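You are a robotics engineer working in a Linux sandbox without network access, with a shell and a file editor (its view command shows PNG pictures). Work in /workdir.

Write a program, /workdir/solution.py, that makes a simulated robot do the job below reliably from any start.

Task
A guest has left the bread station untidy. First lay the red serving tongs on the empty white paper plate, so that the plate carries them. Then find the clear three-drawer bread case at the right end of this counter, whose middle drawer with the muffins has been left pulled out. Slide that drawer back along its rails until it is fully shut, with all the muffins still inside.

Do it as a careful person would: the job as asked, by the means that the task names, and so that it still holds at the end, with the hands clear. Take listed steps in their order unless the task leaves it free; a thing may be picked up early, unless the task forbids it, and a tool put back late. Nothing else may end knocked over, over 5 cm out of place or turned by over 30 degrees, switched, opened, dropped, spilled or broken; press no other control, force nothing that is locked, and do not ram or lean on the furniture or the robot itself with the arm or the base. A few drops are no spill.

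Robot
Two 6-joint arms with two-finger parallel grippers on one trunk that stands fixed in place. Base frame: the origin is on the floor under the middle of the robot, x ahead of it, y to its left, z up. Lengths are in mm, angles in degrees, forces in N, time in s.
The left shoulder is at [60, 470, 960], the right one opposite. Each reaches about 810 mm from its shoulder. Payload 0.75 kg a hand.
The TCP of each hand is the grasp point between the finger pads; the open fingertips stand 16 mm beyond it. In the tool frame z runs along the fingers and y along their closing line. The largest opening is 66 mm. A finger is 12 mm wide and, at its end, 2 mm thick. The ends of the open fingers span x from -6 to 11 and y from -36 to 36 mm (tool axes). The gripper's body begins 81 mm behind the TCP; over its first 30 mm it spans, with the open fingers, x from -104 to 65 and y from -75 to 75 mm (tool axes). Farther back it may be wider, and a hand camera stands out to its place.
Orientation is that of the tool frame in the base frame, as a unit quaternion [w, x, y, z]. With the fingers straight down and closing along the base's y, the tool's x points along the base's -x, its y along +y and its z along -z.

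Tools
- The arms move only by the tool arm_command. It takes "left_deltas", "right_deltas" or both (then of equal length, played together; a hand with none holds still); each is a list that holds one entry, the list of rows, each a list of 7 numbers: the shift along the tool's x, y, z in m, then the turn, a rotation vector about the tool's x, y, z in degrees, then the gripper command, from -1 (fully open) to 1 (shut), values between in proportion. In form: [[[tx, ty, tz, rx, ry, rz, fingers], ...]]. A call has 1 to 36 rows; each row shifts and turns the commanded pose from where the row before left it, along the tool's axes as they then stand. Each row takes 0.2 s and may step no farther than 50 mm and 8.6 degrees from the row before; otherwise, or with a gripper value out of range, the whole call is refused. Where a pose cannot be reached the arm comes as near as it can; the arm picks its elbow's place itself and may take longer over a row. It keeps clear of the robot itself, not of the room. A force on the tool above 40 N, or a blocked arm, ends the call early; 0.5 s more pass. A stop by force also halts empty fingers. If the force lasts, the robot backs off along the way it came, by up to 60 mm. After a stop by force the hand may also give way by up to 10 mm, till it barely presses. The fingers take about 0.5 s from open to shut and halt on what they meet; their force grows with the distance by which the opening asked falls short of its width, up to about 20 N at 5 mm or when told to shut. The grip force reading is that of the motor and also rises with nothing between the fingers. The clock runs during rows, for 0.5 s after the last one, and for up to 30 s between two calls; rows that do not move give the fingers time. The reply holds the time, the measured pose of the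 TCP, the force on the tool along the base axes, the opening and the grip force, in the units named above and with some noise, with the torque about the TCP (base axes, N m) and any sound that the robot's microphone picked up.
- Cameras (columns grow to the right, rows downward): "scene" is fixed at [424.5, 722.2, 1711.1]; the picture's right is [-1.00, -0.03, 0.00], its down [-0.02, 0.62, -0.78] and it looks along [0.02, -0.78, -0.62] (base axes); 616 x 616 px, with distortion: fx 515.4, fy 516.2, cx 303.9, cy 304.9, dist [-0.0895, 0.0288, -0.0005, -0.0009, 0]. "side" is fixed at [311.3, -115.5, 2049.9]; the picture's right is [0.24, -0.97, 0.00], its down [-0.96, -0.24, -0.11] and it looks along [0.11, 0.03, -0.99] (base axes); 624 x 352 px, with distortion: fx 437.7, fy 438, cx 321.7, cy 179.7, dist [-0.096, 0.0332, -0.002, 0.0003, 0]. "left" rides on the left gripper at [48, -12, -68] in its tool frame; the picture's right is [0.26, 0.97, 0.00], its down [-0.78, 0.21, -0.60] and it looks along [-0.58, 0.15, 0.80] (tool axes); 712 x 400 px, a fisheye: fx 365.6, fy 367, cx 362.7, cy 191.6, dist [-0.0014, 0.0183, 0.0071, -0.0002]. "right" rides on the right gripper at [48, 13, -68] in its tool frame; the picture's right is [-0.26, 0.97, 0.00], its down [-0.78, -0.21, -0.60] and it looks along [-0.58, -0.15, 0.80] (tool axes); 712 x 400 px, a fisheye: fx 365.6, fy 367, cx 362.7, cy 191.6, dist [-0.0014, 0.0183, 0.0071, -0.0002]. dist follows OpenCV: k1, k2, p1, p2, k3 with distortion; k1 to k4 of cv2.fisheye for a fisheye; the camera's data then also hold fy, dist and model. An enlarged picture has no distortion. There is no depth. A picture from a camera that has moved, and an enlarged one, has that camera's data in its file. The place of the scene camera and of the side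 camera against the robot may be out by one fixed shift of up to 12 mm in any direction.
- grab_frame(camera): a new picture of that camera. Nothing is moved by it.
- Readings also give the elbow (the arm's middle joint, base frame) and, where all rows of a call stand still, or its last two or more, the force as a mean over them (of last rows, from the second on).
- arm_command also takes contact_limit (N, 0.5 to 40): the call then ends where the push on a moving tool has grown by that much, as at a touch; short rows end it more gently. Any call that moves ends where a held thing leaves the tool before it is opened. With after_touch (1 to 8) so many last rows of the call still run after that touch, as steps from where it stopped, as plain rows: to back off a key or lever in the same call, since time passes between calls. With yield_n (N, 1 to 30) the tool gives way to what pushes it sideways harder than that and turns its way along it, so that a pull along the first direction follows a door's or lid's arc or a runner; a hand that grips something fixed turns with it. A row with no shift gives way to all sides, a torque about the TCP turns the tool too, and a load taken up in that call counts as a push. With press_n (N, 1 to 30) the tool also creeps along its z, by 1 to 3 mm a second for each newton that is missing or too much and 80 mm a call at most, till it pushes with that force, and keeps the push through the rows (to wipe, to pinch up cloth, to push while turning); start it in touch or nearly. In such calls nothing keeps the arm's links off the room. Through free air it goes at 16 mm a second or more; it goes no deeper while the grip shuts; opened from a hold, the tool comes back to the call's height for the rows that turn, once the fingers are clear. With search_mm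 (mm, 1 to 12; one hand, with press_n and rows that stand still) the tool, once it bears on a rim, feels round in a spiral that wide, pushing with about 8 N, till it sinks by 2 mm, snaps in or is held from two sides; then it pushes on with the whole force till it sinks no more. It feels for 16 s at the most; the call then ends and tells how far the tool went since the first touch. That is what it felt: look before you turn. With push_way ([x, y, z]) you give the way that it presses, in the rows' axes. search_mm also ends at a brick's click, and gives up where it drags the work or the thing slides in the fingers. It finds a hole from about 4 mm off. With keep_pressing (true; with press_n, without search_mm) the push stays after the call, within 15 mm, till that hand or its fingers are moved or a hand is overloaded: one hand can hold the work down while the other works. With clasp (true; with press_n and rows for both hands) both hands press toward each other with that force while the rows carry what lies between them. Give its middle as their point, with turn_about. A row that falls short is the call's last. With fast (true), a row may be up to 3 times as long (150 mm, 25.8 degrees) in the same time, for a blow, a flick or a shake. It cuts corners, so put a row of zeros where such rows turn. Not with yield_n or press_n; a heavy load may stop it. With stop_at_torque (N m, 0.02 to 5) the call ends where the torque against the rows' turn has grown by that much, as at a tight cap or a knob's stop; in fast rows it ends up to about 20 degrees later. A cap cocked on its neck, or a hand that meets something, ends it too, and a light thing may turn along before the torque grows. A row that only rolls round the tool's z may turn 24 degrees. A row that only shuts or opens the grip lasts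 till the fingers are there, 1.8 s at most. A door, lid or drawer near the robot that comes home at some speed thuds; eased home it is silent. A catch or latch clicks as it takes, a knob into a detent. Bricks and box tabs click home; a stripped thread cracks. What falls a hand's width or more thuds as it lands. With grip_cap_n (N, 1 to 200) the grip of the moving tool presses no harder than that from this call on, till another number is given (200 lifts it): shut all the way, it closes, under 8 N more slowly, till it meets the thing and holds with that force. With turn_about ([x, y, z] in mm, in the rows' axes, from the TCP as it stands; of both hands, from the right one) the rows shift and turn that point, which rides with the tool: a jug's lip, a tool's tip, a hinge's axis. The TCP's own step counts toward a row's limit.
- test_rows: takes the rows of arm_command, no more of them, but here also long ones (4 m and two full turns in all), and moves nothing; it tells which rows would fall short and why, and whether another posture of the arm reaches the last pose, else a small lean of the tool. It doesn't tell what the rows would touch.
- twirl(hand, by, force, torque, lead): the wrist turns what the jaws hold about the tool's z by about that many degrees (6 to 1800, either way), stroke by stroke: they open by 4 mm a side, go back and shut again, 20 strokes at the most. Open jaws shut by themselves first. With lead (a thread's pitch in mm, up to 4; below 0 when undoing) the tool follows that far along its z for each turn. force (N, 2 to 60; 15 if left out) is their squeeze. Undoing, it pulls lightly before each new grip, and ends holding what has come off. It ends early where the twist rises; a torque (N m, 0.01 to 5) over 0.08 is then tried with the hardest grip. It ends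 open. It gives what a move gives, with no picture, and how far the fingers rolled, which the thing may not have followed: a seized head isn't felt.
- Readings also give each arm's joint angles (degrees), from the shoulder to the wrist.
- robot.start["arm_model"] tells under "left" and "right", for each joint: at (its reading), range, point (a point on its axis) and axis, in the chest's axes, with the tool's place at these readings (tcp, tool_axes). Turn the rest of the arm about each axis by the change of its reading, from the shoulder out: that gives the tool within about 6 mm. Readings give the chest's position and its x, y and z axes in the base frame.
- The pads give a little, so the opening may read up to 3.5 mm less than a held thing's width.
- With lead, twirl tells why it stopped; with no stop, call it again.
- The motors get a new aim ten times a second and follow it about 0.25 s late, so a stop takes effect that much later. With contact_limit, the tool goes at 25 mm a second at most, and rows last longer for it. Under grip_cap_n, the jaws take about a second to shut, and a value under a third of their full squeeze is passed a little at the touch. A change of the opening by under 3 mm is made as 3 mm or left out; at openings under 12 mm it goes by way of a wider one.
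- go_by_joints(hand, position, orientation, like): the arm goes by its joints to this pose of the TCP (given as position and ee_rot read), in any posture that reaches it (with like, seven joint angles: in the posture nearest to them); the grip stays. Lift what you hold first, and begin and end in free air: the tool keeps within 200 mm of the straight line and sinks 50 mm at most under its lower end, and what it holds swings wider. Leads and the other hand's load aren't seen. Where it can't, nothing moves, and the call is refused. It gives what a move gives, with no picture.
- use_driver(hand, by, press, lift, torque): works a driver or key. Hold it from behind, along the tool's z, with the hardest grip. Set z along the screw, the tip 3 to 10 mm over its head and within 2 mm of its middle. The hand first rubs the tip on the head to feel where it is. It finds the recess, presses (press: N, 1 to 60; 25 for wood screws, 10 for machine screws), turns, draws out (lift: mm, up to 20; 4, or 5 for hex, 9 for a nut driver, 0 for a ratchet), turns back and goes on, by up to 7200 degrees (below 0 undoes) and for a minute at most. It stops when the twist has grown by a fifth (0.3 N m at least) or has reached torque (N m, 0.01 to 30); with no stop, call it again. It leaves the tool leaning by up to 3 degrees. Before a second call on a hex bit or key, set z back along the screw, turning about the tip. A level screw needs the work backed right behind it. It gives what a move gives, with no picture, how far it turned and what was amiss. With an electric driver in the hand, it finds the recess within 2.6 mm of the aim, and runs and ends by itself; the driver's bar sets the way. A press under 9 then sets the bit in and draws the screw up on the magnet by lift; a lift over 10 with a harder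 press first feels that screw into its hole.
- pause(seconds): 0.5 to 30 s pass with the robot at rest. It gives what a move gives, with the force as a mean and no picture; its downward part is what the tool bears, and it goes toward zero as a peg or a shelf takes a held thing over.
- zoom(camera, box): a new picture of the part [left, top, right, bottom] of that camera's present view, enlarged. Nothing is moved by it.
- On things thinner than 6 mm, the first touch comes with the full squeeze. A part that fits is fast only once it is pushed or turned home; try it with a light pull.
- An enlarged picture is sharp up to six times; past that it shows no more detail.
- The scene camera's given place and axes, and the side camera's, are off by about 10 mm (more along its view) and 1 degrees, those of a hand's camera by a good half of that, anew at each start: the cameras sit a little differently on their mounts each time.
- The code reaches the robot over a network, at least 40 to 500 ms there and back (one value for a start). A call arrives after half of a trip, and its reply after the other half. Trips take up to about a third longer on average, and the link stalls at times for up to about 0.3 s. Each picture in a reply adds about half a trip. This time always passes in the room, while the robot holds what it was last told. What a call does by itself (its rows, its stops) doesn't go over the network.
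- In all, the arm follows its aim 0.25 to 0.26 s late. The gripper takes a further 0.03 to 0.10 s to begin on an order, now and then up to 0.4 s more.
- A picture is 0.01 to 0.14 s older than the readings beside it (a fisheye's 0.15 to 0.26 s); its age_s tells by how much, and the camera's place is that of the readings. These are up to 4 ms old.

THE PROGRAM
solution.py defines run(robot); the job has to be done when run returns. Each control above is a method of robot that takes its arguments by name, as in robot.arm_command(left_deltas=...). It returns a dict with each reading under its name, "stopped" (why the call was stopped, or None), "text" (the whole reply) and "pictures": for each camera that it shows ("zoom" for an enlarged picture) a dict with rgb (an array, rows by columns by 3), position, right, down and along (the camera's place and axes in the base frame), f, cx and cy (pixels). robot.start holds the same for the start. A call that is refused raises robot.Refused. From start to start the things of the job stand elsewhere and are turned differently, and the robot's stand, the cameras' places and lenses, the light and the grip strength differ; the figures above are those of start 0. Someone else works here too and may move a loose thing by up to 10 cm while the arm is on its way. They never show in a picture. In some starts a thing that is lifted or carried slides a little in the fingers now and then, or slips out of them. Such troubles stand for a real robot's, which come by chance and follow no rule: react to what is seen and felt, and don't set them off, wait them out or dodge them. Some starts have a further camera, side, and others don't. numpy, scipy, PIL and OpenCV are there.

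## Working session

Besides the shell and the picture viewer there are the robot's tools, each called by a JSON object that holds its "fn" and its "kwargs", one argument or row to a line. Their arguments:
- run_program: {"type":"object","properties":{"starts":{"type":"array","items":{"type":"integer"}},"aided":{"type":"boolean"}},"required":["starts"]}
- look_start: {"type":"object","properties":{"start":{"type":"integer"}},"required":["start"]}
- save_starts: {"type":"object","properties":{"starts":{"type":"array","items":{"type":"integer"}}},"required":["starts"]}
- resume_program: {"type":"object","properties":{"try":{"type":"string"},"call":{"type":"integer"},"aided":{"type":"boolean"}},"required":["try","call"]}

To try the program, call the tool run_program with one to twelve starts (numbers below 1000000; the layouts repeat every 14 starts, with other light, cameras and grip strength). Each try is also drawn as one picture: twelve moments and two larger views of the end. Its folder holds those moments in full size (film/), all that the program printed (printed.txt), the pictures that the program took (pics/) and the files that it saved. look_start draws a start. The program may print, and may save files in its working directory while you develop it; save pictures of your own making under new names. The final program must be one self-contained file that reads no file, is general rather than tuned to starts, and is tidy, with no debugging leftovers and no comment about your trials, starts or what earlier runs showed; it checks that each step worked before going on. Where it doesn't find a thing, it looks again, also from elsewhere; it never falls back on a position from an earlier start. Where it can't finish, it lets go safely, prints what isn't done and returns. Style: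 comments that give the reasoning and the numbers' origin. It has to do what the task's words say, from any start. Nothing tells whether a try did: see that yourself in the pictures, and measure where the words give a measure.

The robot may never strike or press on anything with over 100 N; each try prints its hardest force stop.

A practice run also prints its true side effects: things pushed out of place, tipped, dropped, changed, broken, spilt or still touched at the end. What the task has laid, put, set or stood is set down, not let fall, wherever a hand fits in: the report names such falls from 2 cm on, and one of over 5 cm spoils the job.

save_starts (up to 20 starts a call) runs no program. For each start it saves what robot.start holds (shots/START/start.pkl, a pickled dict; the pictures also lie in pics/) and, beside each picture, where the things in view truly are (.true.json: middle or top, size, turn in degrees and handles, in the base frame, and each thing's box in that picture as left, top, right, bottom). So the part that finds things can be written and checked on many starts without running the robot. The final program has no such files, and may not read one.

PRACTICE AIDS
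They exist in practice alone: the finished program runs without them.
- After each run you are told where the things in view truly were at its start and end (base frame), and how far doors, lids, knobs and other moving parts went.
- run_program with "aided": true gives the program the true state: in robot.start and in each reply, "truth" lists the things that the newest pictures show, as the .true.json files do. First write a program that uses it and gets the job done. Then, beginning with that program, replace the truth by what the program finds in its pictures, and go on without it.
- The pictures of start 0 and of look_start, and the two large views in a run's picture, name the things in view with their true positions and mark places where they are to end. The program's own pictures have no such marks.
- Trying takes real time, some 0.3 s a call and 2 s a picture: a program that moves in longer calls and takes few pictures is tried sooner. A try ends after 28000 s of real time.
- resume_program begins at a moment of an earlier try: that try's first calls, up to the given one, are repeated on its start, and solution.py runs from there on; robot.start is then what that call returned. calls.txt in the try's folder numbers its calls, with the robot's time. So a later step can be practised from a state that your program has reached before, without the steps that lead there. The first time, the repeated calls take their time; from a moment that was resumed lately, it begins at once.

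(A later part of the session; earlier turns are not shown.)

```bash
cd /workdir && sed -n 830,1230p solution.py
```

```text
        self.mount = (0.5, np.zeros(3))     # the best score of mount_error so far, and its shift
        self.corrected(robot.start["pictures"][side])

    def read(self, reply):
        w, x, y, z = reply[self.side + "_ee_rot"]
        self.axes = Rotation.from_quat([x, y, z, w]).as_matrix()
        self.pose = pose_of(reply[self.side + "_position"], self.axes, self.aim)
        self.force = np.array(reply[self.side + "_ft_force"], float)
        self.width = reply[self.side + "_gripper_width"]
        self.heard = " ".join(line for line in reply["text"].splitlines() if line.startswith("heard"))

    def send(self, aims):
        """Command these poses, one a row. A stop leaves the command where the tool then is."""
        # A last row at rest lets the arm settle: a hand camera's picture is a quarter second old.
        aims, stops = np.vstack([aims, aims[-1]]), 0
        while len(aims):
            way, aims = np.vstack([self.aim, aims[:36]]), aims[36:]
            axes = tool_axes(way)
            shifts = np.einsum("nij,ni->nj", axes[:-1], np.diff(way[:, :3], axis=0)) / 1000.0
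            turns = Rotation.from_matrix(axes[:-1].swapaxes(1, 2) @ axes[1:]).as_rotvec(degrees=True)
            rows = np.column_stack([shifts, turns, np.full(len(shifts), self.fingers)]).tolist()
            reply = self.robot.arm_command(**{self.side + "_deltas": [rows]})
            self.aim = way[-1].copy()
            self.read(reply)
            if reply["stopped"]:
                self.aim, stops = self.pose.copy(), stops + 1
                # Near the end of the reach, friction alone can read as 40 N: go on, three times at most.
                stretch = np.linalg.norm(joints(self.side, self.pose)[1] - SHOULDERS[self.side])
                if "force" not in reply["stopped"] or stretch < WRIST_REACH - 25.0 or stops > 3:
                    raise Setback(f"the {self.side} arm was {reply['stopped']}")
                rest = way[np.argmin(np.linalg.norm((way - self.pose) * STRIDE, axis=1)):]
                aims = np.vstack([between(self.aim, rest[0], 5.0), rest, aims])

    def travel(self, *poses, step=24.0):
        """Go through free air, where being a centimetre off doesn't matter."""
        corners = (self.aim,) + poses
        self.send(np.vstack([between(a, b, step) for a, b in zip(corners, corners[1:])]))

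    def reach(self, pose, within=np.inf, tries=3, step=12.0):
        """Move the command by what is missing to the pose, till the tool is that near."""
        for _ in range(tries):
            # Friction and sag explain this much at most; more would press on something.
            lead = np.clip(self.aim - self.pose, [-15, -15, -12, -5, -6, -5], [15, 15, 35, 5, 6, 5])
            # Where the upper arm has to rise, the hand would dip till the shoulder gets going.
            rising = joints(self.side, pose)[0][2] > joints(self.side, self.pose)[0][2] + 2.0
            slack = max(RISING_LEAD - lead[2], 0.0) if rising else 0.0
            self.travel(nodded(self.side, self.aim, slack), nodded(self.side, pose + lead, slack), step=step)
            if np.linalg.norm((self.pose - pose)[:3]) <= within:
                break

    def sink(self, lowest, expected):
        """Go down till something bears the hand, or to the lowest height; True if something does.

        The arm gives by 1 mm a newton, so a touch shows as the tool falling behind its command.
        Only the shoulder moves, so that no other joint's friction blurs that. The shoulder's own has
        to be taken up first, hence more lag is asked for far above the expected touch.
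        """
        free_lag, lag, borne = 7.0, 0.0, False
        for _ in range(40):
            height = self.pose[2]
            if borne or height < lowest + 2.0:
                break
            self.travel(nodded(self.side, self.aim, -4.0))
            lag = self.pose[2] - self.aim[2]
            if height - self.pose[2] > 2.5:
                free_lag = max(lag, 0.0)
            else:
                borne = lag > (free_lag + 4.5 if self.pose[2] < expected + 10.0 else 15.0)
        if lag > free_lag + 2.0:
            self.travel(nodded(self.side, self.aim, lag - free_lag))    # stop pressing
        return borne

    def set_fingers(self, *commands):
        """Give the fingers these commands in turn, with time for each, the tool at rest."""
        for self.fingers in commands:
            self.send([self.aim] * 3)

    def swing(self, angle):
        """From one tucked pose to another, round the shoulder."""
        start = self.aim[3]
        if abs(angle - start) > 2.0:
            self.travel(*tucked(self.side, np.linspace(start, angle, int(abs(angle - start) / 20.0) + 2)))

    def view(self):
        return self.corrected(self.robot.grab_frame(camera=self.side)["pictures"][self.side])

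    def corrected(self, picture):
        """A picture of the hand camera, its place set right by the open fingers."""
        view = View(picture)
        if self.width > 64.0 and self.pose[2] > TONGS_Z + 90.0:     # nothing lies between them
            self.mount = max(self.mount, mount_error(view, self.pose[:3], self.axes), key=lambda m: m[0])
        view.origin += self.axes @ self.mount[1]
        return view


# ---------------------------------------------------------------------------------------------
# The job

REST_BEARING = 90.0         # pointing left, an arm hides nothing on the counter from a fixed camera
LOOKOUT_BEARINGS = {"left": (-48.0, -25.0), "right": (12.0, 42.0)}      # together they cover the counter

HELD_WIDTH = (8.0, 20.0)    # both arms of the tongs, squeezed together, read 12 mm; one alone, 5 mm
WELL_ON_PLATE = 50.0        # this far off centre, the tongs' weight is still well within the plate's foot

PUSH_TILT = 65.0            # so flat that the hand's bracket passes under the top drawer's handle
PUSH_Z = HANDLE_Z + 45.0    # on the drawer's front, where fingers and camera clear its handle
PUSH_SHORT = 21.0           # from the TCP to the front's inner face while the fingertips touch it
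DEPTH_DOUBT = 35.0          # a fixed camera and the arm may differ this much on where the drawer is


class Job:
    def __init__(self, robot):
        self.robot = robot
        self.arms = {side: Arm(robot, side) for side in SHOULDERS}
        # What must be added to each fixed camera's given place to agree with the arms.
        self.shifts = {name: np.zeros(3) for name in ("scene", "side") if name in robot.start["pictures"]}
        self.station = Station()

    # Looking

    def view(self, camera):
        view = View(self.robot.grab_frame(camera=camera)["pictures"][camera])
        view.origin += self.shifts[camera]
        return view

    def looks(self):
        """(camera, view) from one place after another: the fixed cameras first, then the hands'."""
        for arm in self.arms.values():
            arm.swing(REST_BEARING)
        for camera in self.shifts:
            yield camera, self.view(camera)
        for side, arm in self.arms.items():
            for angle in LOOKOUT_BEARINGS[side]:
                arm.swing(angle)
                # As high as the arm goes with ease, and tilted so as to see from the edge to the case.
                arm.travel(pose_at(raised(tucked(side, angle), 100.0, 20.0)[:3], angle, 10.0))
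                view = arm.view()
                arm.travel(tucked(side, angle))
                arm.swing(REST_BEARING)
                yield side, view

    def seek(self, name, finder):
        """Look till the finder sees the thing. Gives what it found, and in which view."""
        for camera, view in self.looks():
            find = finder(view)
            if find:
                self.station.enter(name, camera, find)
                return find, view
        raise Trouble(f"no camera shows the {name}")

    def survey(self):
        station = self.station
        self.seek("plate", find_plate)
        self.seek("counter", lambda view: find_edge(view, station.places["plate"]))
        self.seek("holder", lambda view: find_holder(view, station.places["plate"], station.heading))
        self.seek("muffins", lambda view: find_muffins(view, station.heading))

    def find_tongs_and_plate(self):
        """A fresh look at the two loose things. Gives the tongs, and whether the plate carries them."""
        last = self.station.places["plate"]
        plate, view = self.seek("plate", lambda view: find_plate(view, last) or find_plate(view))
        tongs = find_tongs(view)    # in one picture, the camera's error is the same for both
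        if not tongs:
            tongs, view = self.seek("tongs", find_tongs)
        # One picture doesn't tell their height: on the plate they are that much nearer to the camera.
        lifted = view.on_level(tongs.place, ON_PLATE_Z)
        off = apart(lifted, plate.place)
        return Tongs(lifted if off < PLATE_RADIUS else tongs.place, turned(tongs.heading)), off < WELL_ON_PLATE

    def tie(self, tongs, held=False):
        """Set the fixed cameras' shifts by these tongs, whose place an arm knows; follow the plate."""
        station = self.station
        for camera in set(self.shifts) & set(station.cameras.values()):
            view = self.view(camera)
            seen = fit_tongs(view, tongs.level(), FAR_SLACK, TONGS_SPREAD) if held else find_tongs(view, tongs)
            if camera == station.cameras["plate"]:
                plate = find_plate(view, station.places["plate"])
                if plate:
                    station.enter("plate", camera, plate)
            if seen and seen.sure and abs(wrap(seen.heading - tongs.heading)) < 20.0:
                # The camera is off by 8 cm at most, and once it is tied only the arm's own error is left.
                by = (tongs.place - seen.place) * [1, 1, 0]
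                if np.linalg.norm(by) < (45.0 if self.shifts[camera].any() else 100.0):
                    self.shifts[camera] += by
                    station.shift(camera, by)

    # The tongs

    def lay_tongs(self):
        """Handle the tongs, leg by leg and afresh after each setback, till they are seen on the plate."""
        for tries in itertools.count():
            tongs, on_plate = self.find_tongs_and_plate()
            if on_plate:
                return
            if tries == 10:
                raise Trouble("too many tries at the tongs went wrong")
            leg = plan_leg(self.station, tongs.place, grips_on(tongs.heading))
            arm = self.arms[leg.grip.side]
            try:
                self.put(arm, *self.pick(arm, tongs, leg))
            except Setback as setback:
                print(f"Trying again: {setback}.")
            finally:
                self.withdraw(arm)

    def line_up(self, arm, tongs, leg):
        """Come down over the tongs in stages, led by the hand camera. Gives them and the grip's pose."""
        hover = above(leg.start, LOOK_HEIGHTS[0])
        arm.swing(bearing(arm.side, hover))
        arm.travel(hover)
        stage, planned_for = 0, None
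        for _ in range(12):
            tongs = find_tongs(arm.view(), tongs)
            if tongs is None:
                raise Setback("the hand camera doesn't show the tongs")
            flip = 180.0 * round((arm.aim[3] - tongs.heading) / 180.0)      # either end may be ahead
            heading = tongs.heading + flip
            if planned_for is None or apart(tongs.place, planned_for) > 25.0:
                # Only now is it known where the station stands for the arms, or the tongs were moved.
                if stage > 0:
                    arm.reach(raised(arm.pose, 35.0, 20.0))
                self.tie(tongs)
                leg = plan_leg(self.station, tongs.place, grips_on(tongs.heading, [arm.side], [flip]))
                other = plan_leg(self.station, tongs.place, grips_on(tongs.heading))
                if other.cost < leg.cost - 1.5:
                    raise Setback("the tongs call for another grip")
                if leg.margin < -18.0:      # the hand's balls are about that much too big
                    raise Trouble("no arm has room to take the tongs to the plate")
                stage, planned_for = 0, tongs.place
            start = taking(leg.grip, tongs.place, heading)
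            ahead, aside, _ = (arm.pose - above(start, LOOK_HEIGHTS[stage]))[:3] @ turned(heading)
            twist = abs(arm.pose[3] - start[3])
            if stage == 2 and abs(aside) < 4.0 and abs(ahead) < 12.0 and twist < 4.0:
                return tongs, start
            # Come down a stage only when roughly in line, lest the hand sweep sideways low down.
            if stage < 2 and np.hypot(ahead, aside) < 30.0 and twist < 15.0:
                stage += 1
            arm.reach(above(start, LOOK_HEIGHTS[stage]), within=5.0, tries=2)
        raise Setback("the hand doesn't come into line with the tongs")

    def pick(self, arm, tongs, leg):
        """Take the tongs and lift them. Gives the grip, their pose in the hand, and the hand's level."""
        tongs, start = self.line_up(arm, tongs, leg)
        arm.reach(raised(start, 14.0), step=8.0)
        arm.sink(start[2], start[2])
        if arm.pose[2] > start[2] + 9.0:
            raise Setback("the fingers stand on something")
        arm.set_fingers(1.0)
        self.check_hold(arm)
        # The fingers have centred the tongs and turned them into line.
        offset = (tongs.place - arm.pose[:3]) @ turned(arm.pose[3]) * [1, 0, 1]
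        flip = 180.0 * round((tongs.heading - arm.pose[3]) / 180.0)
        lifted = raised(pose_at(arm.pose[:3], *start[3:5]), CARRY_HEIGHT)
        arm.reach(lifted, within=8.0, step=8.0)
        self.check_hold(arm)
        return Grip(arm.side, start[3], flip, start[4], offset[0], 0.0), Tongs(offset, turned(flip)), lifted[2]

    @staticmethod
    def check_hold(arm):
        if not HELD_WIDTH[0] < arm.width < HELD_WIDTH[1]:
            raise Setback(f"the fingers are at {arm.width:.0f} mm, so they don't hold both arms of the tongs")

    def put(self, arm, grip, in_hand, level):
        """Carry the tongs to the plate, or to a spot on the way to it, and set them down."""
        leg = None
        for _ in range(4):
            hand = turned(arm.pose[3])
            tongs = Tongs(arm.pose[:3] + hand @ in_hand.place, hand @ in_hand.axes)
            self.tie(tongs, held=True)
            grip = grip._replace(heading=arm.pose[3])
            last, leg = leg, plan_leg(self.station, tongs.place - CARRY_HEIGHT * UP, [grip])
            plate = self.station.places["plate"]
            # On arrival, see whether the plate is still there. A correction of under 15 mm gains nothing.
            if last and last.onto_plate == leg.onto_plate and (
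                    not leg.onto_plate or apart(tongs.place, plate) < apart(leg.goal, plate) + 15.0):
                break
            self.carry(arm, carried(leg.end, level))
        rest = leg.goal[2] - in_hand.place[2]
        arm.reach(raised(arm.pose, rest + 18.0 - arm.pose[2]), step=6.0)
        if not arm.sink(rest - 28.0, rest):
            raise Setback("nothing bears the tongs where they were to lie")
        arm.set_fingers(0.3, -0.1, -1.0)    # by steps, so that the tongs don't spring open

    def carry(self, arm, end):
        """Take the held tongs to a pose, in steps so short that the arm's sag is made up for on the way."""
        start = pose_at(arm.pose[:3], arm.pose[3], end[4])
        via = carried(best_way(arm.side, start, end, self.station)[1], end[2])
        for pose in np.vstack([between(start, via, 45.0), between(via, end, 45.0)]):
            arm.reach(pose)
            self.check_hold(arm)
        if np.linalg.norm((arm.pose - end)[:3]) > 8.0:
            arm.reach(end)

    def withdraw(self, arm):
        """Set down what the hand still holds, draw it up off the counter and tuck the arm."""
        if arm.fingers > -1.0:
            for _ in range(3):
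                if arm.width < 2.0 or arm.sink(TONGS_Z - 20.0, ON_PLATE_Z):
                    break
                # With nothing under them, the tongs have come past the edge: go 6 cm farther in.
                arm.reach(carried(arm.pose), within=10.0)
                arm.reach(arm.pose + [*(60.0 * unit(self.station.heading)), 0, 0, 0])
            arm.set_fingers(0.3, -0.1, -1.0)
        low = pose_at([*arm.pose[:2], TONGS_Z], *arm.pose[3:5])
        if arm.pose[2] < TONGS_Z + 60.0:
            arm.reach(raised(arm.pose, 40.0, 8.0), within=12.0, tries=2, step=8.0)
        hover = above(low, LOOK_HEIGHTS[0] + 15.0)
        arm.travel(hover, tucked(arm.side, bearing(arm.side, hover)))

    # The drawer

    def shut_drawer(self):
        """Push the drawer home, and make sure by feel, by ear and by eye that it stays there."""
        station = self.station
        camera = station.cameras["muffins"]
        for again in (False, True, True):
            gap, clicked = self.push_drawer()
            # In the shut case the muffins are mostly hidden; where they show, they must be well inside.
            row = camera in self.shifts and find_muffins(self.view(camera), station.heading)
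            if row:
                gap = max(gap, CASE_DEPTH + PANE_AHEAD - station.local(row.place)[0])
            # A drawer that has stopped at the case's front without a click gets a second push.
            if gap < DEPTH_DOUBT and (clicked or again):
                return
        raise Trouble(f"the drawer stays about {gap:.0f} mm out")

    def push_drawer(self):
        """Push with the shut fingertips, square on the middle of the drawer's front.

        Gives how far short of the case's front it stopped, and whether its catch clicked.
        """
        arm, station = self.arms["right"], self.station
        row, middle, _ = station.local(station.places["muffins"])
        front, home = row - PANE_AHEAD - PUSH_SHORT, CASE_DEPTH - PUSH_SHORT

        def pose(depth):
            return pose_at(station.placed(np.array([depth, middle, PUSH_Z])), station.heading, PUSH_TILT)

        clear = pose(front - 2 * DEPTH_DOUBT)
        arm.swing(0.0)
        arm.travel(clear)
        try:
            arm.set_fingers(1.0)
            arm.reach(pose(front - DEPTH_DOUBT - 10.0), within=5.0, tries=2)
            clicked = self.push(arm, pose, home)
            gap = home - station.local(arm.pose[:3])[0]
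            # Let up slowly, so that the drawer doesn't spring back off its stop. Going backwards the
            # hand sags, so it is also lifted: its fingertips are not to drag on the handle.
            arm.travel(raised(arm.aim, RISING_LEAD, 30.0), step=2.0)
        finally:
            arm.reach(clear)
            arm.travel(tucked("right", 0.0))
            arm.set_fingers(-1.0)
        arm.swing(REST_BEARING)
        return gap, clicked

    def push(self, arm, pose, home):
        """Push along the rails till the drawer goes no farther. Tells whether it clicked."""
        inward = unit(self.station.heading)
        clicked, force, sliding = False, 0.0, [10.0]
        depth = self.station.local(arm.pose[:3])[0]
        for _ in range(150):
            # Short steps ease it home. Against the stop, each millimetre adds up to 5 N.
            step = 1.5 if clicked or force > 24.0 else 3.0 if depth > home - DEPTH_DOUBT - 10.0 else 10.0
            # Each step also mends a millimetre of the hand's drift off its line.
            mended = arm.aim + np.clip(pose(depth) - arm.pose, -1.0, 1.0)
            try:
                arm.travel(raised(mended, 0.0, -step), step=5.0)
            except Setback:
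                return clicked or "click" in arm.heard
            before, depth = depth, self.station.local(arm.pose[:3])[0]
            force = -arm.force @ inward
            clicked |= "click" in arm.heard
            stalled = depth - before < 0.4 * step
            if clicked:
                # The catch takes within a millimetre of the stop; a light press closes that too.
                if stalled or force > np.median(sliding[-5:]) + 6.0:
                    break
            elif not stalled:
                sliding.append(force)
            elif force > 36.0:      # just under the arm's own stop: 25 N for a drawer, and the friction
                break
        return clicked


def run(robot):
    job = Job(robot)
    undone = ["the tongs aren't on the plate", "the drawer isn't shut"]
    try:
        job.survey()
        job.lay_tongs()
        undone = undone[1:]
        job.shut_drawer()
        # Someone may have moved the tongs or the plate meanwhile; if not, this only looks.
        undone = ["the tongs haven't stayed on the plate"]
        job.lay_tongs()
    except (Trouble, robot.Refused) as trouble:
        print(f"Not done: {' and '.join(undone)}, because {trouble}.")
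    else:
        print("Done: the tongs lie on the plate and the drawer is shut.")
```

```bash
cd /workdir && cat dev_tail.py; cat build.py; cat sub.py; ls runs/025_start107 runs/025_start107/film; cat runs/025_start107/printed.txt; cat runs/025_start107/trace.txt | cut -c1-220
```

```text
# ======== DEV ONLY ========
import pickle, time, traceback
np.set_printoptions(precision=1, suppress=True, linewidth=250)
LOG = []
SPY = None
def _fmt(a):
    if isinstance(a, (float, np.floating)): return "%.2f" % a
    if isinstance(a, Find): return "%.2f %s %.1f" % (a.score, a.place[:2], a.heading)
    if isinstance(a, tuple): return "(" + " ".join(map(_fmt, a)) + ")"
    if isinstance(a, Leg): return "[%s plate=%d cost %.2f margin %.0f short %.0f start %s end %s]" % (a.grip.side, a.onto_plate, a.cost, a.margin, a.grip.short, a.start[:5].round(), a.end[:4].round())
    return str(a)
TEXT = []
def out(*a): TEXT.append(" ".join(map(str, a)))
def note(*a):
    out("##", " ".join(map(_fmt, a)))
def mark(tag, arm):
    out("@@", tag, "pose", arm.pose, "lead", arm.aim - arm.pose, "w", arm.width)
    if MARK_PICS and tag in MARK_PICS:
        SPY.tag = tag
        SPY.grab_frame(camera=arm.side)
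        SPY.tag = ""
MARK_PICS = ("carried",)
BLIND = False
NO_SIDE = False
class Spy:
    def __init__(s, robot):
        s.r = robot; s.start = robot.start; s.Refused = robot.Refused; s.last = robot.start; s.tag = ""; s.n = 0; s.known = {}; s.t = time.process_time()
    def truth(s, r):
        o = []
        for t in r.get("truth") or []:
            if t["name"] == "roll tongs": v = "T%s y%s t%s f%s" % ([int(x) for x in t["handles"][0]], int(t["yaw"]), t["tilt"], int(t["foot_top_z"][0]))
            elif t["name"] == "paper plate": v = "P%s" % [int(x) for x in t["centre"]]
            elif t["name"] == "muffin drawer": v = "D%s" % t["now"]
            else: continue
            if s.known.get(t["name"]) != v: o.append(v)
            s.known[t["name"]] = v
        return " ".join(o)
    def arm_command(s, **k):
        r = s.r.arm_command(**k); s.last = r; s.n += 1
        side = "left" if "left_deltas" in k else "right"
        extra = [l for l in r["text"].split("\n") if "joints allow" not in l and not l.startswith(("left_", "right_", "chest", "time_s", "stops so far"))]
        out("%3d t%.0f" % (s.n, r["time_s"]), side[0], len(k[side + "_deltas"][0]), np.array(r[side + "_position"]), "F", np.round(r[side + "_ft_force"]), "w", r[side + "_gripper_width"], s.truth(r), extra or "")
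        return r
    def grab_frame(s, camera):
        r = s.r.grab_frame(camera=camera); s.n += 1
        if BLIND and camera in ("scene", "side"): r["pictures"][camera]["rgb"] = np.random.default_rng(0).integers(100, 110, r["pictures"][camera]["rgb"].shape).astype(np.uint8)
        pic = dict(r["pictures"][camera]); pic.pop("rgb")
        LOG.append(dict(n=s.n, tag=s.tag, cam=camera, pic=pic, truth=r.get("truth"), last={k: v for k, v in s.last.items() if k not in ("pictures", "text", "arm_model")}))
        out("%3d pic" % s.n, camera, s.truth(r))
        return r
    def __getattr__(s, k): return getattr(s.r, k)
_print = print
def print(*a):
    _print(*[str(x)[:200] if not str(x).startswith("Traceback") else x for x in a]); out("!!", *a)
_run = run
def run(robot):
    global SPY
    SPY = Spy(robot)
    if NO_SIDE: SPY.start = dict(robot.start, pictures={k: v for k, v in robot.start['pictures'].items() if k != 'side'})
    try: _run(SPY)
    except Exception: print(traceback.format_exc())
    open("trace.txt", "w").write("\n".join(TEXT) + "\n")
    pickle.dump(LOG, open("log.pkl", "wb"))
    print("cpu %.0f" % (time.process_time() - SPY.t))
SLIP = {}
_reach = Arm.reach
def _slipping(arm, *a, **k):
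    _reach(arm, *a, **k)
    if SLIP and arm.fingers == 1 and 8 < arm.width < 20:
        plate = next(t["centre"] for t in SPY.start["truth"] if t["name"] == "paper plate")
        if apart(arm.pose, plate) < SLIP.get(int(plate[0]), 0):
            SLIP.clear(); out("!! Try dev: tongs let go on purpose at %.0f" % apart(arm.pose, plate))
            arm.fingers = -1.0; arm.send([arm.aim] * 2); arm.fingers = 1.0; arm.send([arm.aim] * 3)
Arm.reach = _slipping
import sys,glob,re
s=''.join(open(f).read() for f in sorted(glob.glob('/workdir/src/[a-z]_*.py')))
if sys.argv[1]=='dev': s+=open('/workdir/dev_tail.py').read()+''.join(a+'\n' for a in sys.argv[2:])
else: s=re.sub(r'^ *(note|mark)\(.*\)\n','',s,flags=re.M)
open('/workdir/solution.py','w').write(s)
compile(s,'solution.py','exec'); print(len(s.splitlines()),'lines')
def sub(f, a, b, n=1):
    s=open(f).read(); assert s.count(a)==n,(f,a,s.count(a)); open(f,'w').write(s.replace(a,b))
H,B,C,D,E,P,A,J=['src/%s.py'%k for k in 'a_head b_see c_tongs d_mount e_station f_plan g_arm h_job'.split()]
runs/025_start107:
calls.txt
film
film.png
log.pkl
pics
printed.txt
solution.py
trace.txt

runs/025_start107/film:
00_0s.png
01_12s.png
02_13s.png
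03_14s.png
04_33s.png
05_47s.png
06_58s.png
07_70s.png
08_84s.png
09_101s.png
10_127s.png
11_139s.png
Trying again: the fingers are at 0 mm, so they don't hold both arms of the tongs.
Not done: the tongs aren't on the plate and the drawer isn't shut, because no camera shows the plate.
cpu 12
  1 t6 l 26 [  59.9  788.7 1153. ] F [  2. -15. -14.] w 65.9 T[459, 316, 880] y-38 t0 f865 P[482, 29, 873] D150.0 
  2 t12 r 26 [  59.9 -150.7 1154.3] F [  1. -13. -11.] w 65.9  
  3 pic scene 
## best 0.59 0.74 [480.  14.] 0.0
  4 pic scene 
## best 0.55 0.98 [368.  15.] -0.5
  5 pic scene 
## best 0.22 0.88 [650. -36.] -0.5
  6 pic scene 
## best 0.40 0.84 [ 518. -332.] -0.5
  7 pic scene 
## best 0.65 0.93 [480.  18.] 0.0
## tongs 0.97 1.00 [466.2 299.8 880.1] -38.17 off 290.32
  8 t24 l 30 [ 287.9  391.4 1155.6] F [-2.  2. -6.] w 65.9  
  9 t27 l 11 [ 403.3  351.2 1006. ] F [ 2. -2.  7.] w 65.9  
 10 pic left 
## hand 0 0.98 0.68 [469.6 307.7 876.1] -36.60 [-1.   1.6  0. ] (0.74 [-0.3 -4.   4.7])
 11 pic scene 
## best 0.65 0.94 [480.  18.] 0.0
## tie scene (0.98 1.00 -1.56 [ 3.7 10.4  0.2]) [0. 0. 0.]
## plan [left plate=1 cost 0.50 margin 29 short 0 start [470. 308. 881. -37.  32.] end [484.  28. 899. -80.]] [left plate=1 cost 0.50 margin 29 short 0 start [470. 308. 881. -37.  32.] end [484.  28. 899. -80.]]
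 12 t31 l 8 [437.8 331.5 943.8] F [-13.   4.  -1.] w 65.9  
 13 t33 l 3 [442.7 326.9 950.5] F [-13.   4.  -4.] w 65.9  
 14 pic left 
## hand 1 0.99 0.65 [469.3 306.8 880.8] -36.64 [-0.   2.9  0. ] (0.74 [-0.3 -4.   4.7])
 15 t35 l 6 [468.1 307.4 924.7] F [-13.   5.   0.] w 65.9  
 16 pic left 
## hand 2 0.99 0.59 [469.3 306.  881.6] -36.23 [-1.8  3.5  0.1] (0.74 [-0.3 -4.   4.7])
 17 t36 l 6 [475.8 304.6 906.6] F [ 3. -0.  6.] w 65.9  
 18 t38 l 2 [475.  304.6 902.5] F [4. 1. 7.] w 65.9  
 19 t38 l 2 [474.3 304.9 899. ] F [0. 1. 3.] w 65.9  
 20 t39 l 2 [473.4 304.  893.5] F [-2. -1.  4.] w 65.9  
 21 t40 l 2 [473.1 303.6 890.8] F [ 4. -1.  7.] w 65.9  
 22 t41 l 2 [472.2 304.2 886.8] F [-0.  0.  3.] w 65.9  
@@ bottom pose [472.2 304.2 886.8 -35.7  30.7  -0.5] lead [-3.  -0.4 -5.2  0.  -0.6 -0.3] w 65.9
 23 t43 l 4 [471.9 304.2 885.9] F [-1.  0.  4.] w 11.2 T[449, 308, 880] y-46 t1 f865 
@@ gripped pose [471.9 304.2 885.9 -35.6  30.5  -0.6] lead [-2.7 -0.4 -4.3 -0.1 -0.4 -0.2] w 11.2
 24 t46 l 13 [467.4 304.9 948.4] F [ -1.  -0. -13.] w 11.2 T[445, 309, 942] y-46 t2 f924 
@@ lifted pose [467.4 304.9 948.4 -36.8  32.2   0.2] lead [ 2.1 -1.2 17.5 -0.2  2.4  0.9] w 11.2
 25 pic scene 
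## best 0.65 0.91 [484.  28.] 0.0
## tie scene (0.93 0.89 -2.99 [ 0.3 -6.  -0.2]) [ 3.7 10.4  0. ]
## carry [left plate=1 cost 0.61 margin 29 short -3 start [467. 305. 889. -37.  32.] end [485.  19. 899. -80.]]
 26 t49 l 6 [468.9 282.3 962.9] F [-15.   5.  -4.] w 11.2 T[448, 290, 955] y-57 t4 f935 
 27 t50 l 6 [471.7 255.7 946.5] F [-15.   5.  -4.] w 11.2 T[452, 268, 940] y-68 t2 f923 
!! Try dev: tongs let go on purpose at 227
 28 t52 l 3 [471.7 255.8 946.7] F [-3. -1. -1.] w 65.9 T[459, 268, 881] y-57 t2 f864 P[480, 34, 907] 
 29 t54 l 4 [472.  256.2 946.4] F [-4.  2. -2.] w 0.0  
!! Trying again: the fingers are at 0 mm, so they don't hold both arms of the tongs.
 30 t56 l 4 [471.4 256.9 946.1] F [-4.  1. -1.] w 23.0  
 31 t58 l 4 [471.  257.5 946. ] F [-4.  2. -2.] w 36.0  
 32 t60 l 4 [470.8 257.9 945.4] F [-3.  0. -3.] w 65.9  
 33 t64 l 17 [ 289.   388.4 1152.6] F [ -1.   2. -11.] w 65.9  
 34 t70 l 30 [  60.3  789.6 1153.5] F [  1. -14. -14.] w 65.9  
 35 pic scene 
## best 0.65 0.48 [486.  32.] 0.0
## best 0.59 0.46 [486.  32.] 0.0
 36 t79 l 36 [ 259.   300.5 1155.6] F [ -8.   8. -13.] w 65.9  
 37 t80 l 3 [ 247.6  263.2 1155.6] F [ -8.   9. -14.] w 65.9  
 38 t82 l 6 [ 235.5  275.3 1254.9] F [ -6.   6. -18.] w 65.9  
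 39 pic left 
 40 t84 l 6 [ 247.7  261.1 1161.2] F [ 2. -2.  9.] w 65.9  
 41 t92 l 36 [  97.   785.  1153.8] F [ 0. -1. -0.] w 65.9  
 42 t93 l 3 [  59.8  788.8 1153.2] F [  0. -15. -14.] w 65.9  
## best 0.65 0.39 [528. -18.] 0.0
## best 0.59 0.39 [ 830. -494.] 0.0
 43 t101 l 34 [ 279.2  369.1 1155.1] F [-1.  3. -6.] w 65.9  
 44 t102 l 6 [ 260.8  376.9 1255.1] F [ -5.   3. -16.] w 65.9  
 45 pic left 
 46 t104 l 6 [ 278.1  368.7 1160.7] F [ 1. -2.  9.] w 65.9  
 47 t112 l 34 [  60.6  788.6 1152.6] F [  2. -10.  -9.] w 65.9  
## best 0.65 0.61 [502.  34.] 0.0
## best 0.59 0.32 [456. 126.] 0.0
 48 t118 r 24 [ 297.8 -418.8 1154.5] F [11.  4.  8.] w 65.9  
 49 t120 r 6 [ 274.5 -423.8 1254.8] F [-2.  0. -6.] w 65.9  
 50 pic right 
 51 t122 r 6 [ 293.2 -420.  1159.8] F [3. 1. 7.] w 65.9  
 52 t127 r 24 [  59.8 -150.5 1154.5] F [  2. -11.  -9.] w 65.9  
## best 0.65 0.42 [474. 130.] 0.0
## best 0.59 0.50 [ 464. -480.] 0.0
 53 t132 r 17 [ 263.4 -284.9 1152.7] F [10.  9.  8.] w 65.9  
 54 t133 r 6 [ 246.6 -300.6 1253.1] F [ -1.  -2. -10.] w 65.9  
 55 pic right 
 56 t135 r 6 [ 259.5 -289.5 1158.5] F [0. 3. 7.] w 65.9  
 57 t139 r 17 [  59.9 -151.3 1153.7] F [  1. -13. -10.] w 65.9  
## best 0.65 0.48 [518. 108.] 0.0
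## best 0.59 0.43 [ 458. -150.] 0.0
!! Not done: the tongs aren't on the plate and the drawer isn't shut, because no camera shows the plate.
```

View /workdir/runs/025_start107/film.png

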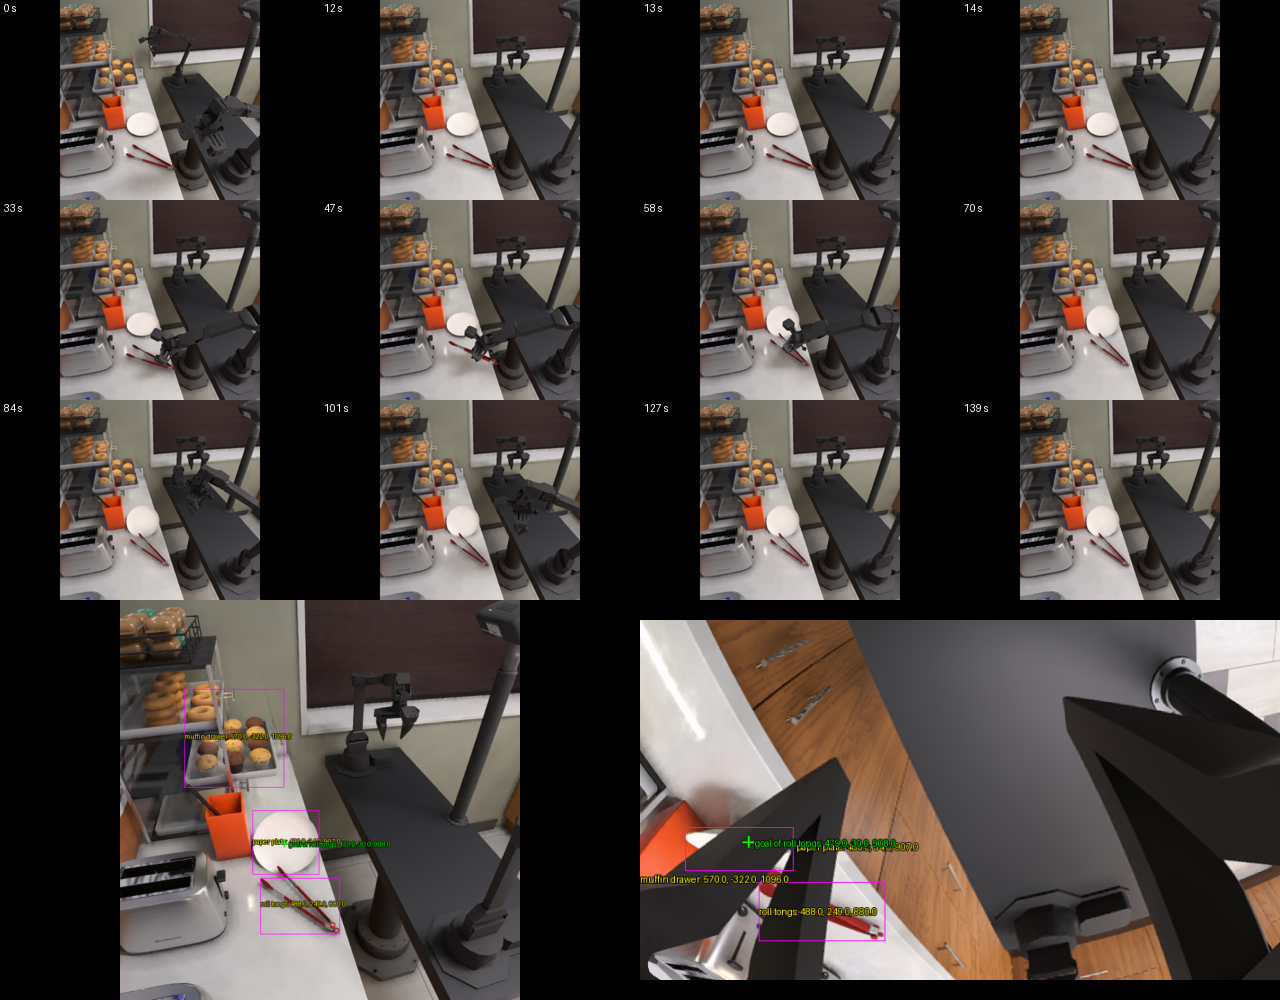

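```bash
cd /workdir && ls runs/025_start107/pics; cat runs/025_start111/trace.txt | cut -c1-200 | sed -n 1,110p
```

```text
000_left.json
000_left.png
000_right.json
000_right.png
000_scene.json
000_scene.png
000_side.json
000_side.png
005_scene.json
005_scene.png
006_scene.json
006_scene.png
007_scene.json
007_scene.png
008_scene.json
008_scene.png
009_scene.json
009_scene.png
013_left.json
013_left.png
014_scene.json
014_scene.png
018_left.json
018_left.png
020_left.json
020_left.png
031_scene.json
031_scene.png
045_scene.json
045_scene.png
050_left.json
050_left.png
059_left.json
059_left.png
066_right.json
066_right.png
072_right.json
072_right.png
  1 t6 l 26 [  60.6  788.4 1153.3] F [  1. -12. -12.] w 66.0 T[483, 286, 880] y-98 t0 f865 P[529, -19, 873] D150.0 
  2 t12 r 26 [  59.3 -151.6 1153.6] F [ 2. -7. -6.] w 66.0  
  3 pic scene 
## best 0.59 0.74 [546. -42.] 0.0
  4 pic scene 
## best 0.55 0.99 [434. -42.] 0.0
  5 pic scene 
## best 0.22 0.86 [716. -92.] 0.0
  6 pic scene 
## best 0.40 0.86 [ 586. -392.] 0.0
  7 pic scene 
## best 0.65 0.93 [544. -38.] 0.0
## tongs 0.97 0.99 [496.1 256.8 879.7] -97.59 off 308.36
  8 t23 l 29 [ 295.8  418.4 1154.7] F [ 6. -0.  5.] w 66.0  
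  9 t28 l 18 [509.9 371.3 999.4] F [-20.  -2.  -5.] w 66.0  
 10 pic left 
## hand 0 0.99 0.58 [489.1 266.7 875.3] -96.72 [  0.4 -10.6   0. ] (0.85 [  4.   6. -10.])
 11 pic scene 
## best 0.65 0.92 [544. -38.] 0.0
## tie scene (0.93 0.32 -0.75 [-7.2 12.9  0.9]) [0. 0. 0.]
## plan [left plate=1 cost 2.23 margin 11 short 17 start [491. 284. 880. -97.  37.] end [528.   0. 899. -70.]] [left plate=1 cost 2.23 margin 11 short 17 start [491. 284. 880. -97.  37.] end [528.   0
 12 t32 l 8 [498.3 327.6 948.6] F [7. 1. 3.] w 66.0 T[592, 256, 880] y-131 t0 f865 
 13 pic left 
## hand 1 0.99 0.79 [586.9 249.6 889.6] -127.55 [ 1.1  1.1 -0. ] (0.85 [  4.   6. -10.])
 14 t36 l 7 [498.9 343.5 985.7] F [ 0. -1. -9.] w 66.0  
 15 pic scene 
## best 0.65 0.91 [538. -24.] 0.0
## tie scene (0.98 0.62 -2.90 [-3.  -0.6 -0. ]) [-7.2 12.9  0. ]
## plan [left plate=0 cost 44.90 margin -38 short 0 start [ 587.  250.  895. -110.   10.] end [ 499.  325.  885. -120.]] [left plate=1 cost 2.90 margin -2 short 17 start [577. 236. 895.  42.  37.] end
!! Trying again: the tongs call for another grip.
 16 t50 l 23 [ 302.   465.3 1149.8] F [ 3.  0. -8.] w 66.0  
 17 t56 l 26 [  59.2  789.1 1153.8] F [ 1. -8. -3.] w 66.0  
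 18 pic scene 
## best 0.65 0.93 [534. -26.] 0.0
## tongs 0.98 0.98 [588.2 242.7 880. ] -130.67 off 284.05
 19 t70 l 34 [ 269.9  326.1 1158. ] F [ -8.   7. -12.] w 66.0  
 20 t74 l 18 [500.6 170.  998.2] F [-16.  19.  -6.] w 66.0  
 21 pic left 
## hand 0 0.99 0.52 [593.4 251.9 865.8] -132.20 [-2.9 -3.7 -0.1] (0.85 [  4.   6. -10.])
 22 pic scene 
## best 0.65 0.88 [538. -28.] 0.0
## tie scene (0.97 0.98 0.82 [ 4.1 18.9 -0.3]) [-10.2  12.3   0. ]
## plan [left plate=1 cost 2.63 margin -1 short 17 start [582. 239. 871.  48.  37.] end [534.   6. 899. -60.]] [left plate=1 cost 2.63 margin -1 short 17 start [582. 239. 871.  48.  37.] end [534.   6
 23 t87 l 10 [553.  207.3 941.1] F [-20.  16.  -2.] w 66.0  
 24 pic left 
## hand 1 0.99 0.48 [584.2 246.3 873.8] -131.95 [ 1.7 -2.7  0. ] (0.85 [  4.   6. -10.])
 25 t89 l 6 [574.  231.7 922.2] F [ 3. -4.  6.] w 66.0  
 26 t90 l 3 [573.7 233.3 914.3] F [-10.   7.   2.] w 66.0  
 27 pic left 
## hand 2 1.00 0.42 [581.8 246.  875.7] -131.67 [ 1.  -2.4  0. ] (0.85 [  4.   6. -10.])
 28 t92 l 5 [571.7 234.9 896. ] F [-1. -1.  5.] w 66.0  
 29 t92 l 2 [571.4 234.8 892.5] F [ 3. -3.  6.] w 66.0  
 30 t94 l 2 [570.1 236.  886.1] F [-8.  6.  2.] w 66.0  
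 31 t94 l 2 [570.  236.  884.5] F [ 1. -0.  6.] w 66.0  
 32 t95 l 2 [569.3 236.8 881. ] F [-12.  10.   3.] w 66.0  
@@ bottom pose [569.3 236.8 881.   47.6  36.9   1.7] lead [-0.8 -0.9 -3.6 -0.3 -0.3  0.4] w 66.0
 33 t97 l 4 [569.6 236.5 880.1] F [-11.   8.   3.] w 11.0 T[582, 267, 880] y-138 t1 f864 
@@ gripped pose [569.6 236.5 880.1  47.8  37.    1.7] lead [-1.1 -0.6 -2.7 -0.5 -0.4  0.4] w 11.0
 34 t100 l 13 [567.4 237.3 931.2] F [  2.  -1. -10.] w 11.0 T[580, 268, 931] y-138 t1 f914 
 35 t102 l 4 [569.7 235.9 939.5] F [  0.   0. -10.] w 11.0 T[582, 267, 939] y-138 t0 f923 
@@ lifted pose [569.7 235.9 939.5  48.1  36.9   0.3] lead [ 1.4 -1.1 29.5  2.7  0.2 -4.3] w 11.0
 36 pic scene T[582, 267, 939] y-138 t0 f924
## best 0.65 0.94 [536.  -8.] 0.0
## tie scene (0.97 0.58 1.83 [-10.8 -14.1  -0.4]) [-6.1 31.2  0. ]
## carry [left plate=1 cost 2.44 margin -1 short 15 start [570. 236. 880.  48.  37.] end [518.  -9. 899. -60.]]
 37 t106 l 6 [561.8 212.6 944.9] F [ 20. -16.  -2.] w 11.0 T[575, 238, 953] y-150 t26 f866 
 38 t108 l 6 [548.  188.2 943.3] F [ 19. -18.  -2.] w 11.0 T[567, 211, 950] y-162 t25 f865 
 39 t110 l 6 [536.5 162.3 940. ] F [ 17. -16.  -1.] w 11.0 T[560, 182, 946] y-173 t23 f865 
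 40 t112 l 6 [526.  138.5 935.5] F [ 18. -17.  -3.] w 11.0 T[553, 154, 941] y176 t22 f862 
 41 t113 l 6 [512.5 113.5 938.2] F [ 12. -14.  -6.] w 11.0 T[541, 125, 942] y166 t22 f865 
 42 t115 l 6 [504.8  87.9 940.8] F [ 17. -18.  -3.] w 11.0 T[535, 94, 943] y155 t22 f866 
 43 t117 l 6 [492.2  65.6 939.6] F [ 15. -15.  -3.] w 11.0 T[523, 66, 940] y143 t24 f857 
 44 t118 l 6 [494.9  38.7 960.7] F [-16.  15.  -5.] w 11.0 T[524, 33, 960] y132 t25 f875 
 45 t120 l 6 [508.9  14.8 940.3] F [-19.  17.  -3.] w 11.0 T[536, 4, 937] y123 t20 f865 
 46 t122 l 6 [518.   -8.3 939. ] F [-21.  19.  -4.] w 11.0 T[542, -25, 935] y112 t19 f865 P[526, -22, 883] 
@@ carried pose [518.   -8.3 939.  -60.2  37.2  -0. ] lead [ 2.2 -2.   6.4  0.3  0.8 -0.4] w 11.0
 47 pic left T[542, -25, 935] y111 t19 f865
 48 pic scene 
## best 0.65 0.56 [534. -28.] 0.0
## tie scene (0.86 0.74 -6.38 [  5.1 -15.   -0.6]) [-17.   17.2   0. ]
## carry [left plate=1 cost 1.20 margin 16 short 15 start [518.  -8. 880. -60.  37.] end [518. -15. 899. -60.]]
 49 t124 l 6 [520.4 -10.6 924.9] F [ 4. -4.  6.] w 11.0 T[545, -28, 919] y111 t14 f865 P[523, -23, 889] 
 50 t125 l 2 [519.7  -9.  919.3] F [-19.  16.   0.] w 11.0 T[544, -27, 913] y111 t11 f866 P[522, -22, 889] 
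 51 t126 l 2 [519.9  -9.3 918. ] F [-5.  4.  5.] w 11.0 T[544, -28, 911] y111 t10 f868 P[522, -23, 888] 
 52 t127 l 2 [520.3  -8.7 912.2] F [-18.  15.   1.] w 11.0 T[545, -28, 903] y112 t5 f875 P[522, -21, 881] 
 53 t128 l 2 [520.7  -9.  911.2] F [-0. -0.  6.] w 11.0 T[546, -28, 902] y112 t4 f876 P[522, -21, 880] 
 54 t129 l 2 [519.6  -8.2 904.6] F [-13.  10.   3.] w 11.0 T[545, -27, 893] y112 t2 f876 P[520, -19, 874] 
 55 t130 l 2 [519.8  -8.3 904.3] F [-19.  17.   2.] w 11.0 T[545, -28, 893] y112 t2 f875 P[520, -19, 873] 
 56 t131 l 2 [519.9  -8.4 904.2] F [-10.   9.   8.] w 11.0  
 57 t132 l 2 [520.   -8.4 904.3] F [ 5. -6.  8.] w 11.0  
@@ down pose [520.   -8.4 904.3 -59.9  36.3  -0.6] lead [-0.9 -0.9 -1.8  0.5  0.  -0.4] w 11.0
 58 t134 l 4 [520.4  -8.2 904.1] F [-7.  6.  3.] w 23.5 T[541, -29, 893] y114 t2 f875 P[523, -17, 873] 
 59 t135 l 4 [520.   -8.1 903.5] F [-3.  3.  4.] w 34.8 T[537, -30, 893] y117 t2 f875 P[523, -16, 873] 
 60 t137 l 4 [520.1  -8.  903.4] F [ 3. -5.  6.] w 65.8 T[534, -31, 894] y119 t2 f875 P[525, -14, 873] 
@@ opened pose [520.1  -8.  903.4 -60.2  36.2  -0.4] lead [-1.  -1.3 -0.9  0.8  0.1 -0.6] w 65.8
 61 t139 l 10 [514.1  -0.8 929.3] F [ 10. -10.  -6.] w 65.8  
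 62 t141 l 4 [515.7  -1.  942.7] F [ 3. -4. -7.] w 65.8  
 63 t146 l 21 [ 261.6  282.5 1146.2] F [ 2. -0. -7.] w 65.8  
 64 t153 l 36 [  77.5  789.7 1154.1] F [1. 0. 2.] w 65.8  
 65 t154 l 2 [  59.   791.4 1153.4] F [  1. -14. -13.] w 65.8  
 66 pic scene 
## best 0.65 0.87 [530. -30.] 0.0
## tongs 0.98 1.00 [529.9 -50.5 879.7] 119.74 off 4.74
 67 t162 r 26 [ 301.3 -468.1 1155.4] F [-3.  0. -5.] w 66.0  
 68 t165 r 12 [ 429.9 -390.9 1145.6] F [0. 0. 8.] w 66.0  
 69 t166 r 4 [ 430.3 -389.  1146.2] F [ 2. -2.  4.] w 0.0  
 70 t168 r 7 [ 441.2 -394.3 1157.5] F [-10.  -1.  -6.] w 0.0  
 71 t170 r 6 [ 450.6 -392.6 1157.6] F [-10.  -2.  -6.] w 0.0  
@@ prepush pose [ 450.6 -392.6 1157.6   -2.5   67.3    2.9] lead [ 2.6 -0.4  3.2 -0.4  0.5  0.6] w 0.0
 72 t172 r 4 [ 460.8 -391.4 1157. ] F [-10.  -3.  -7.] w 0.0  
```

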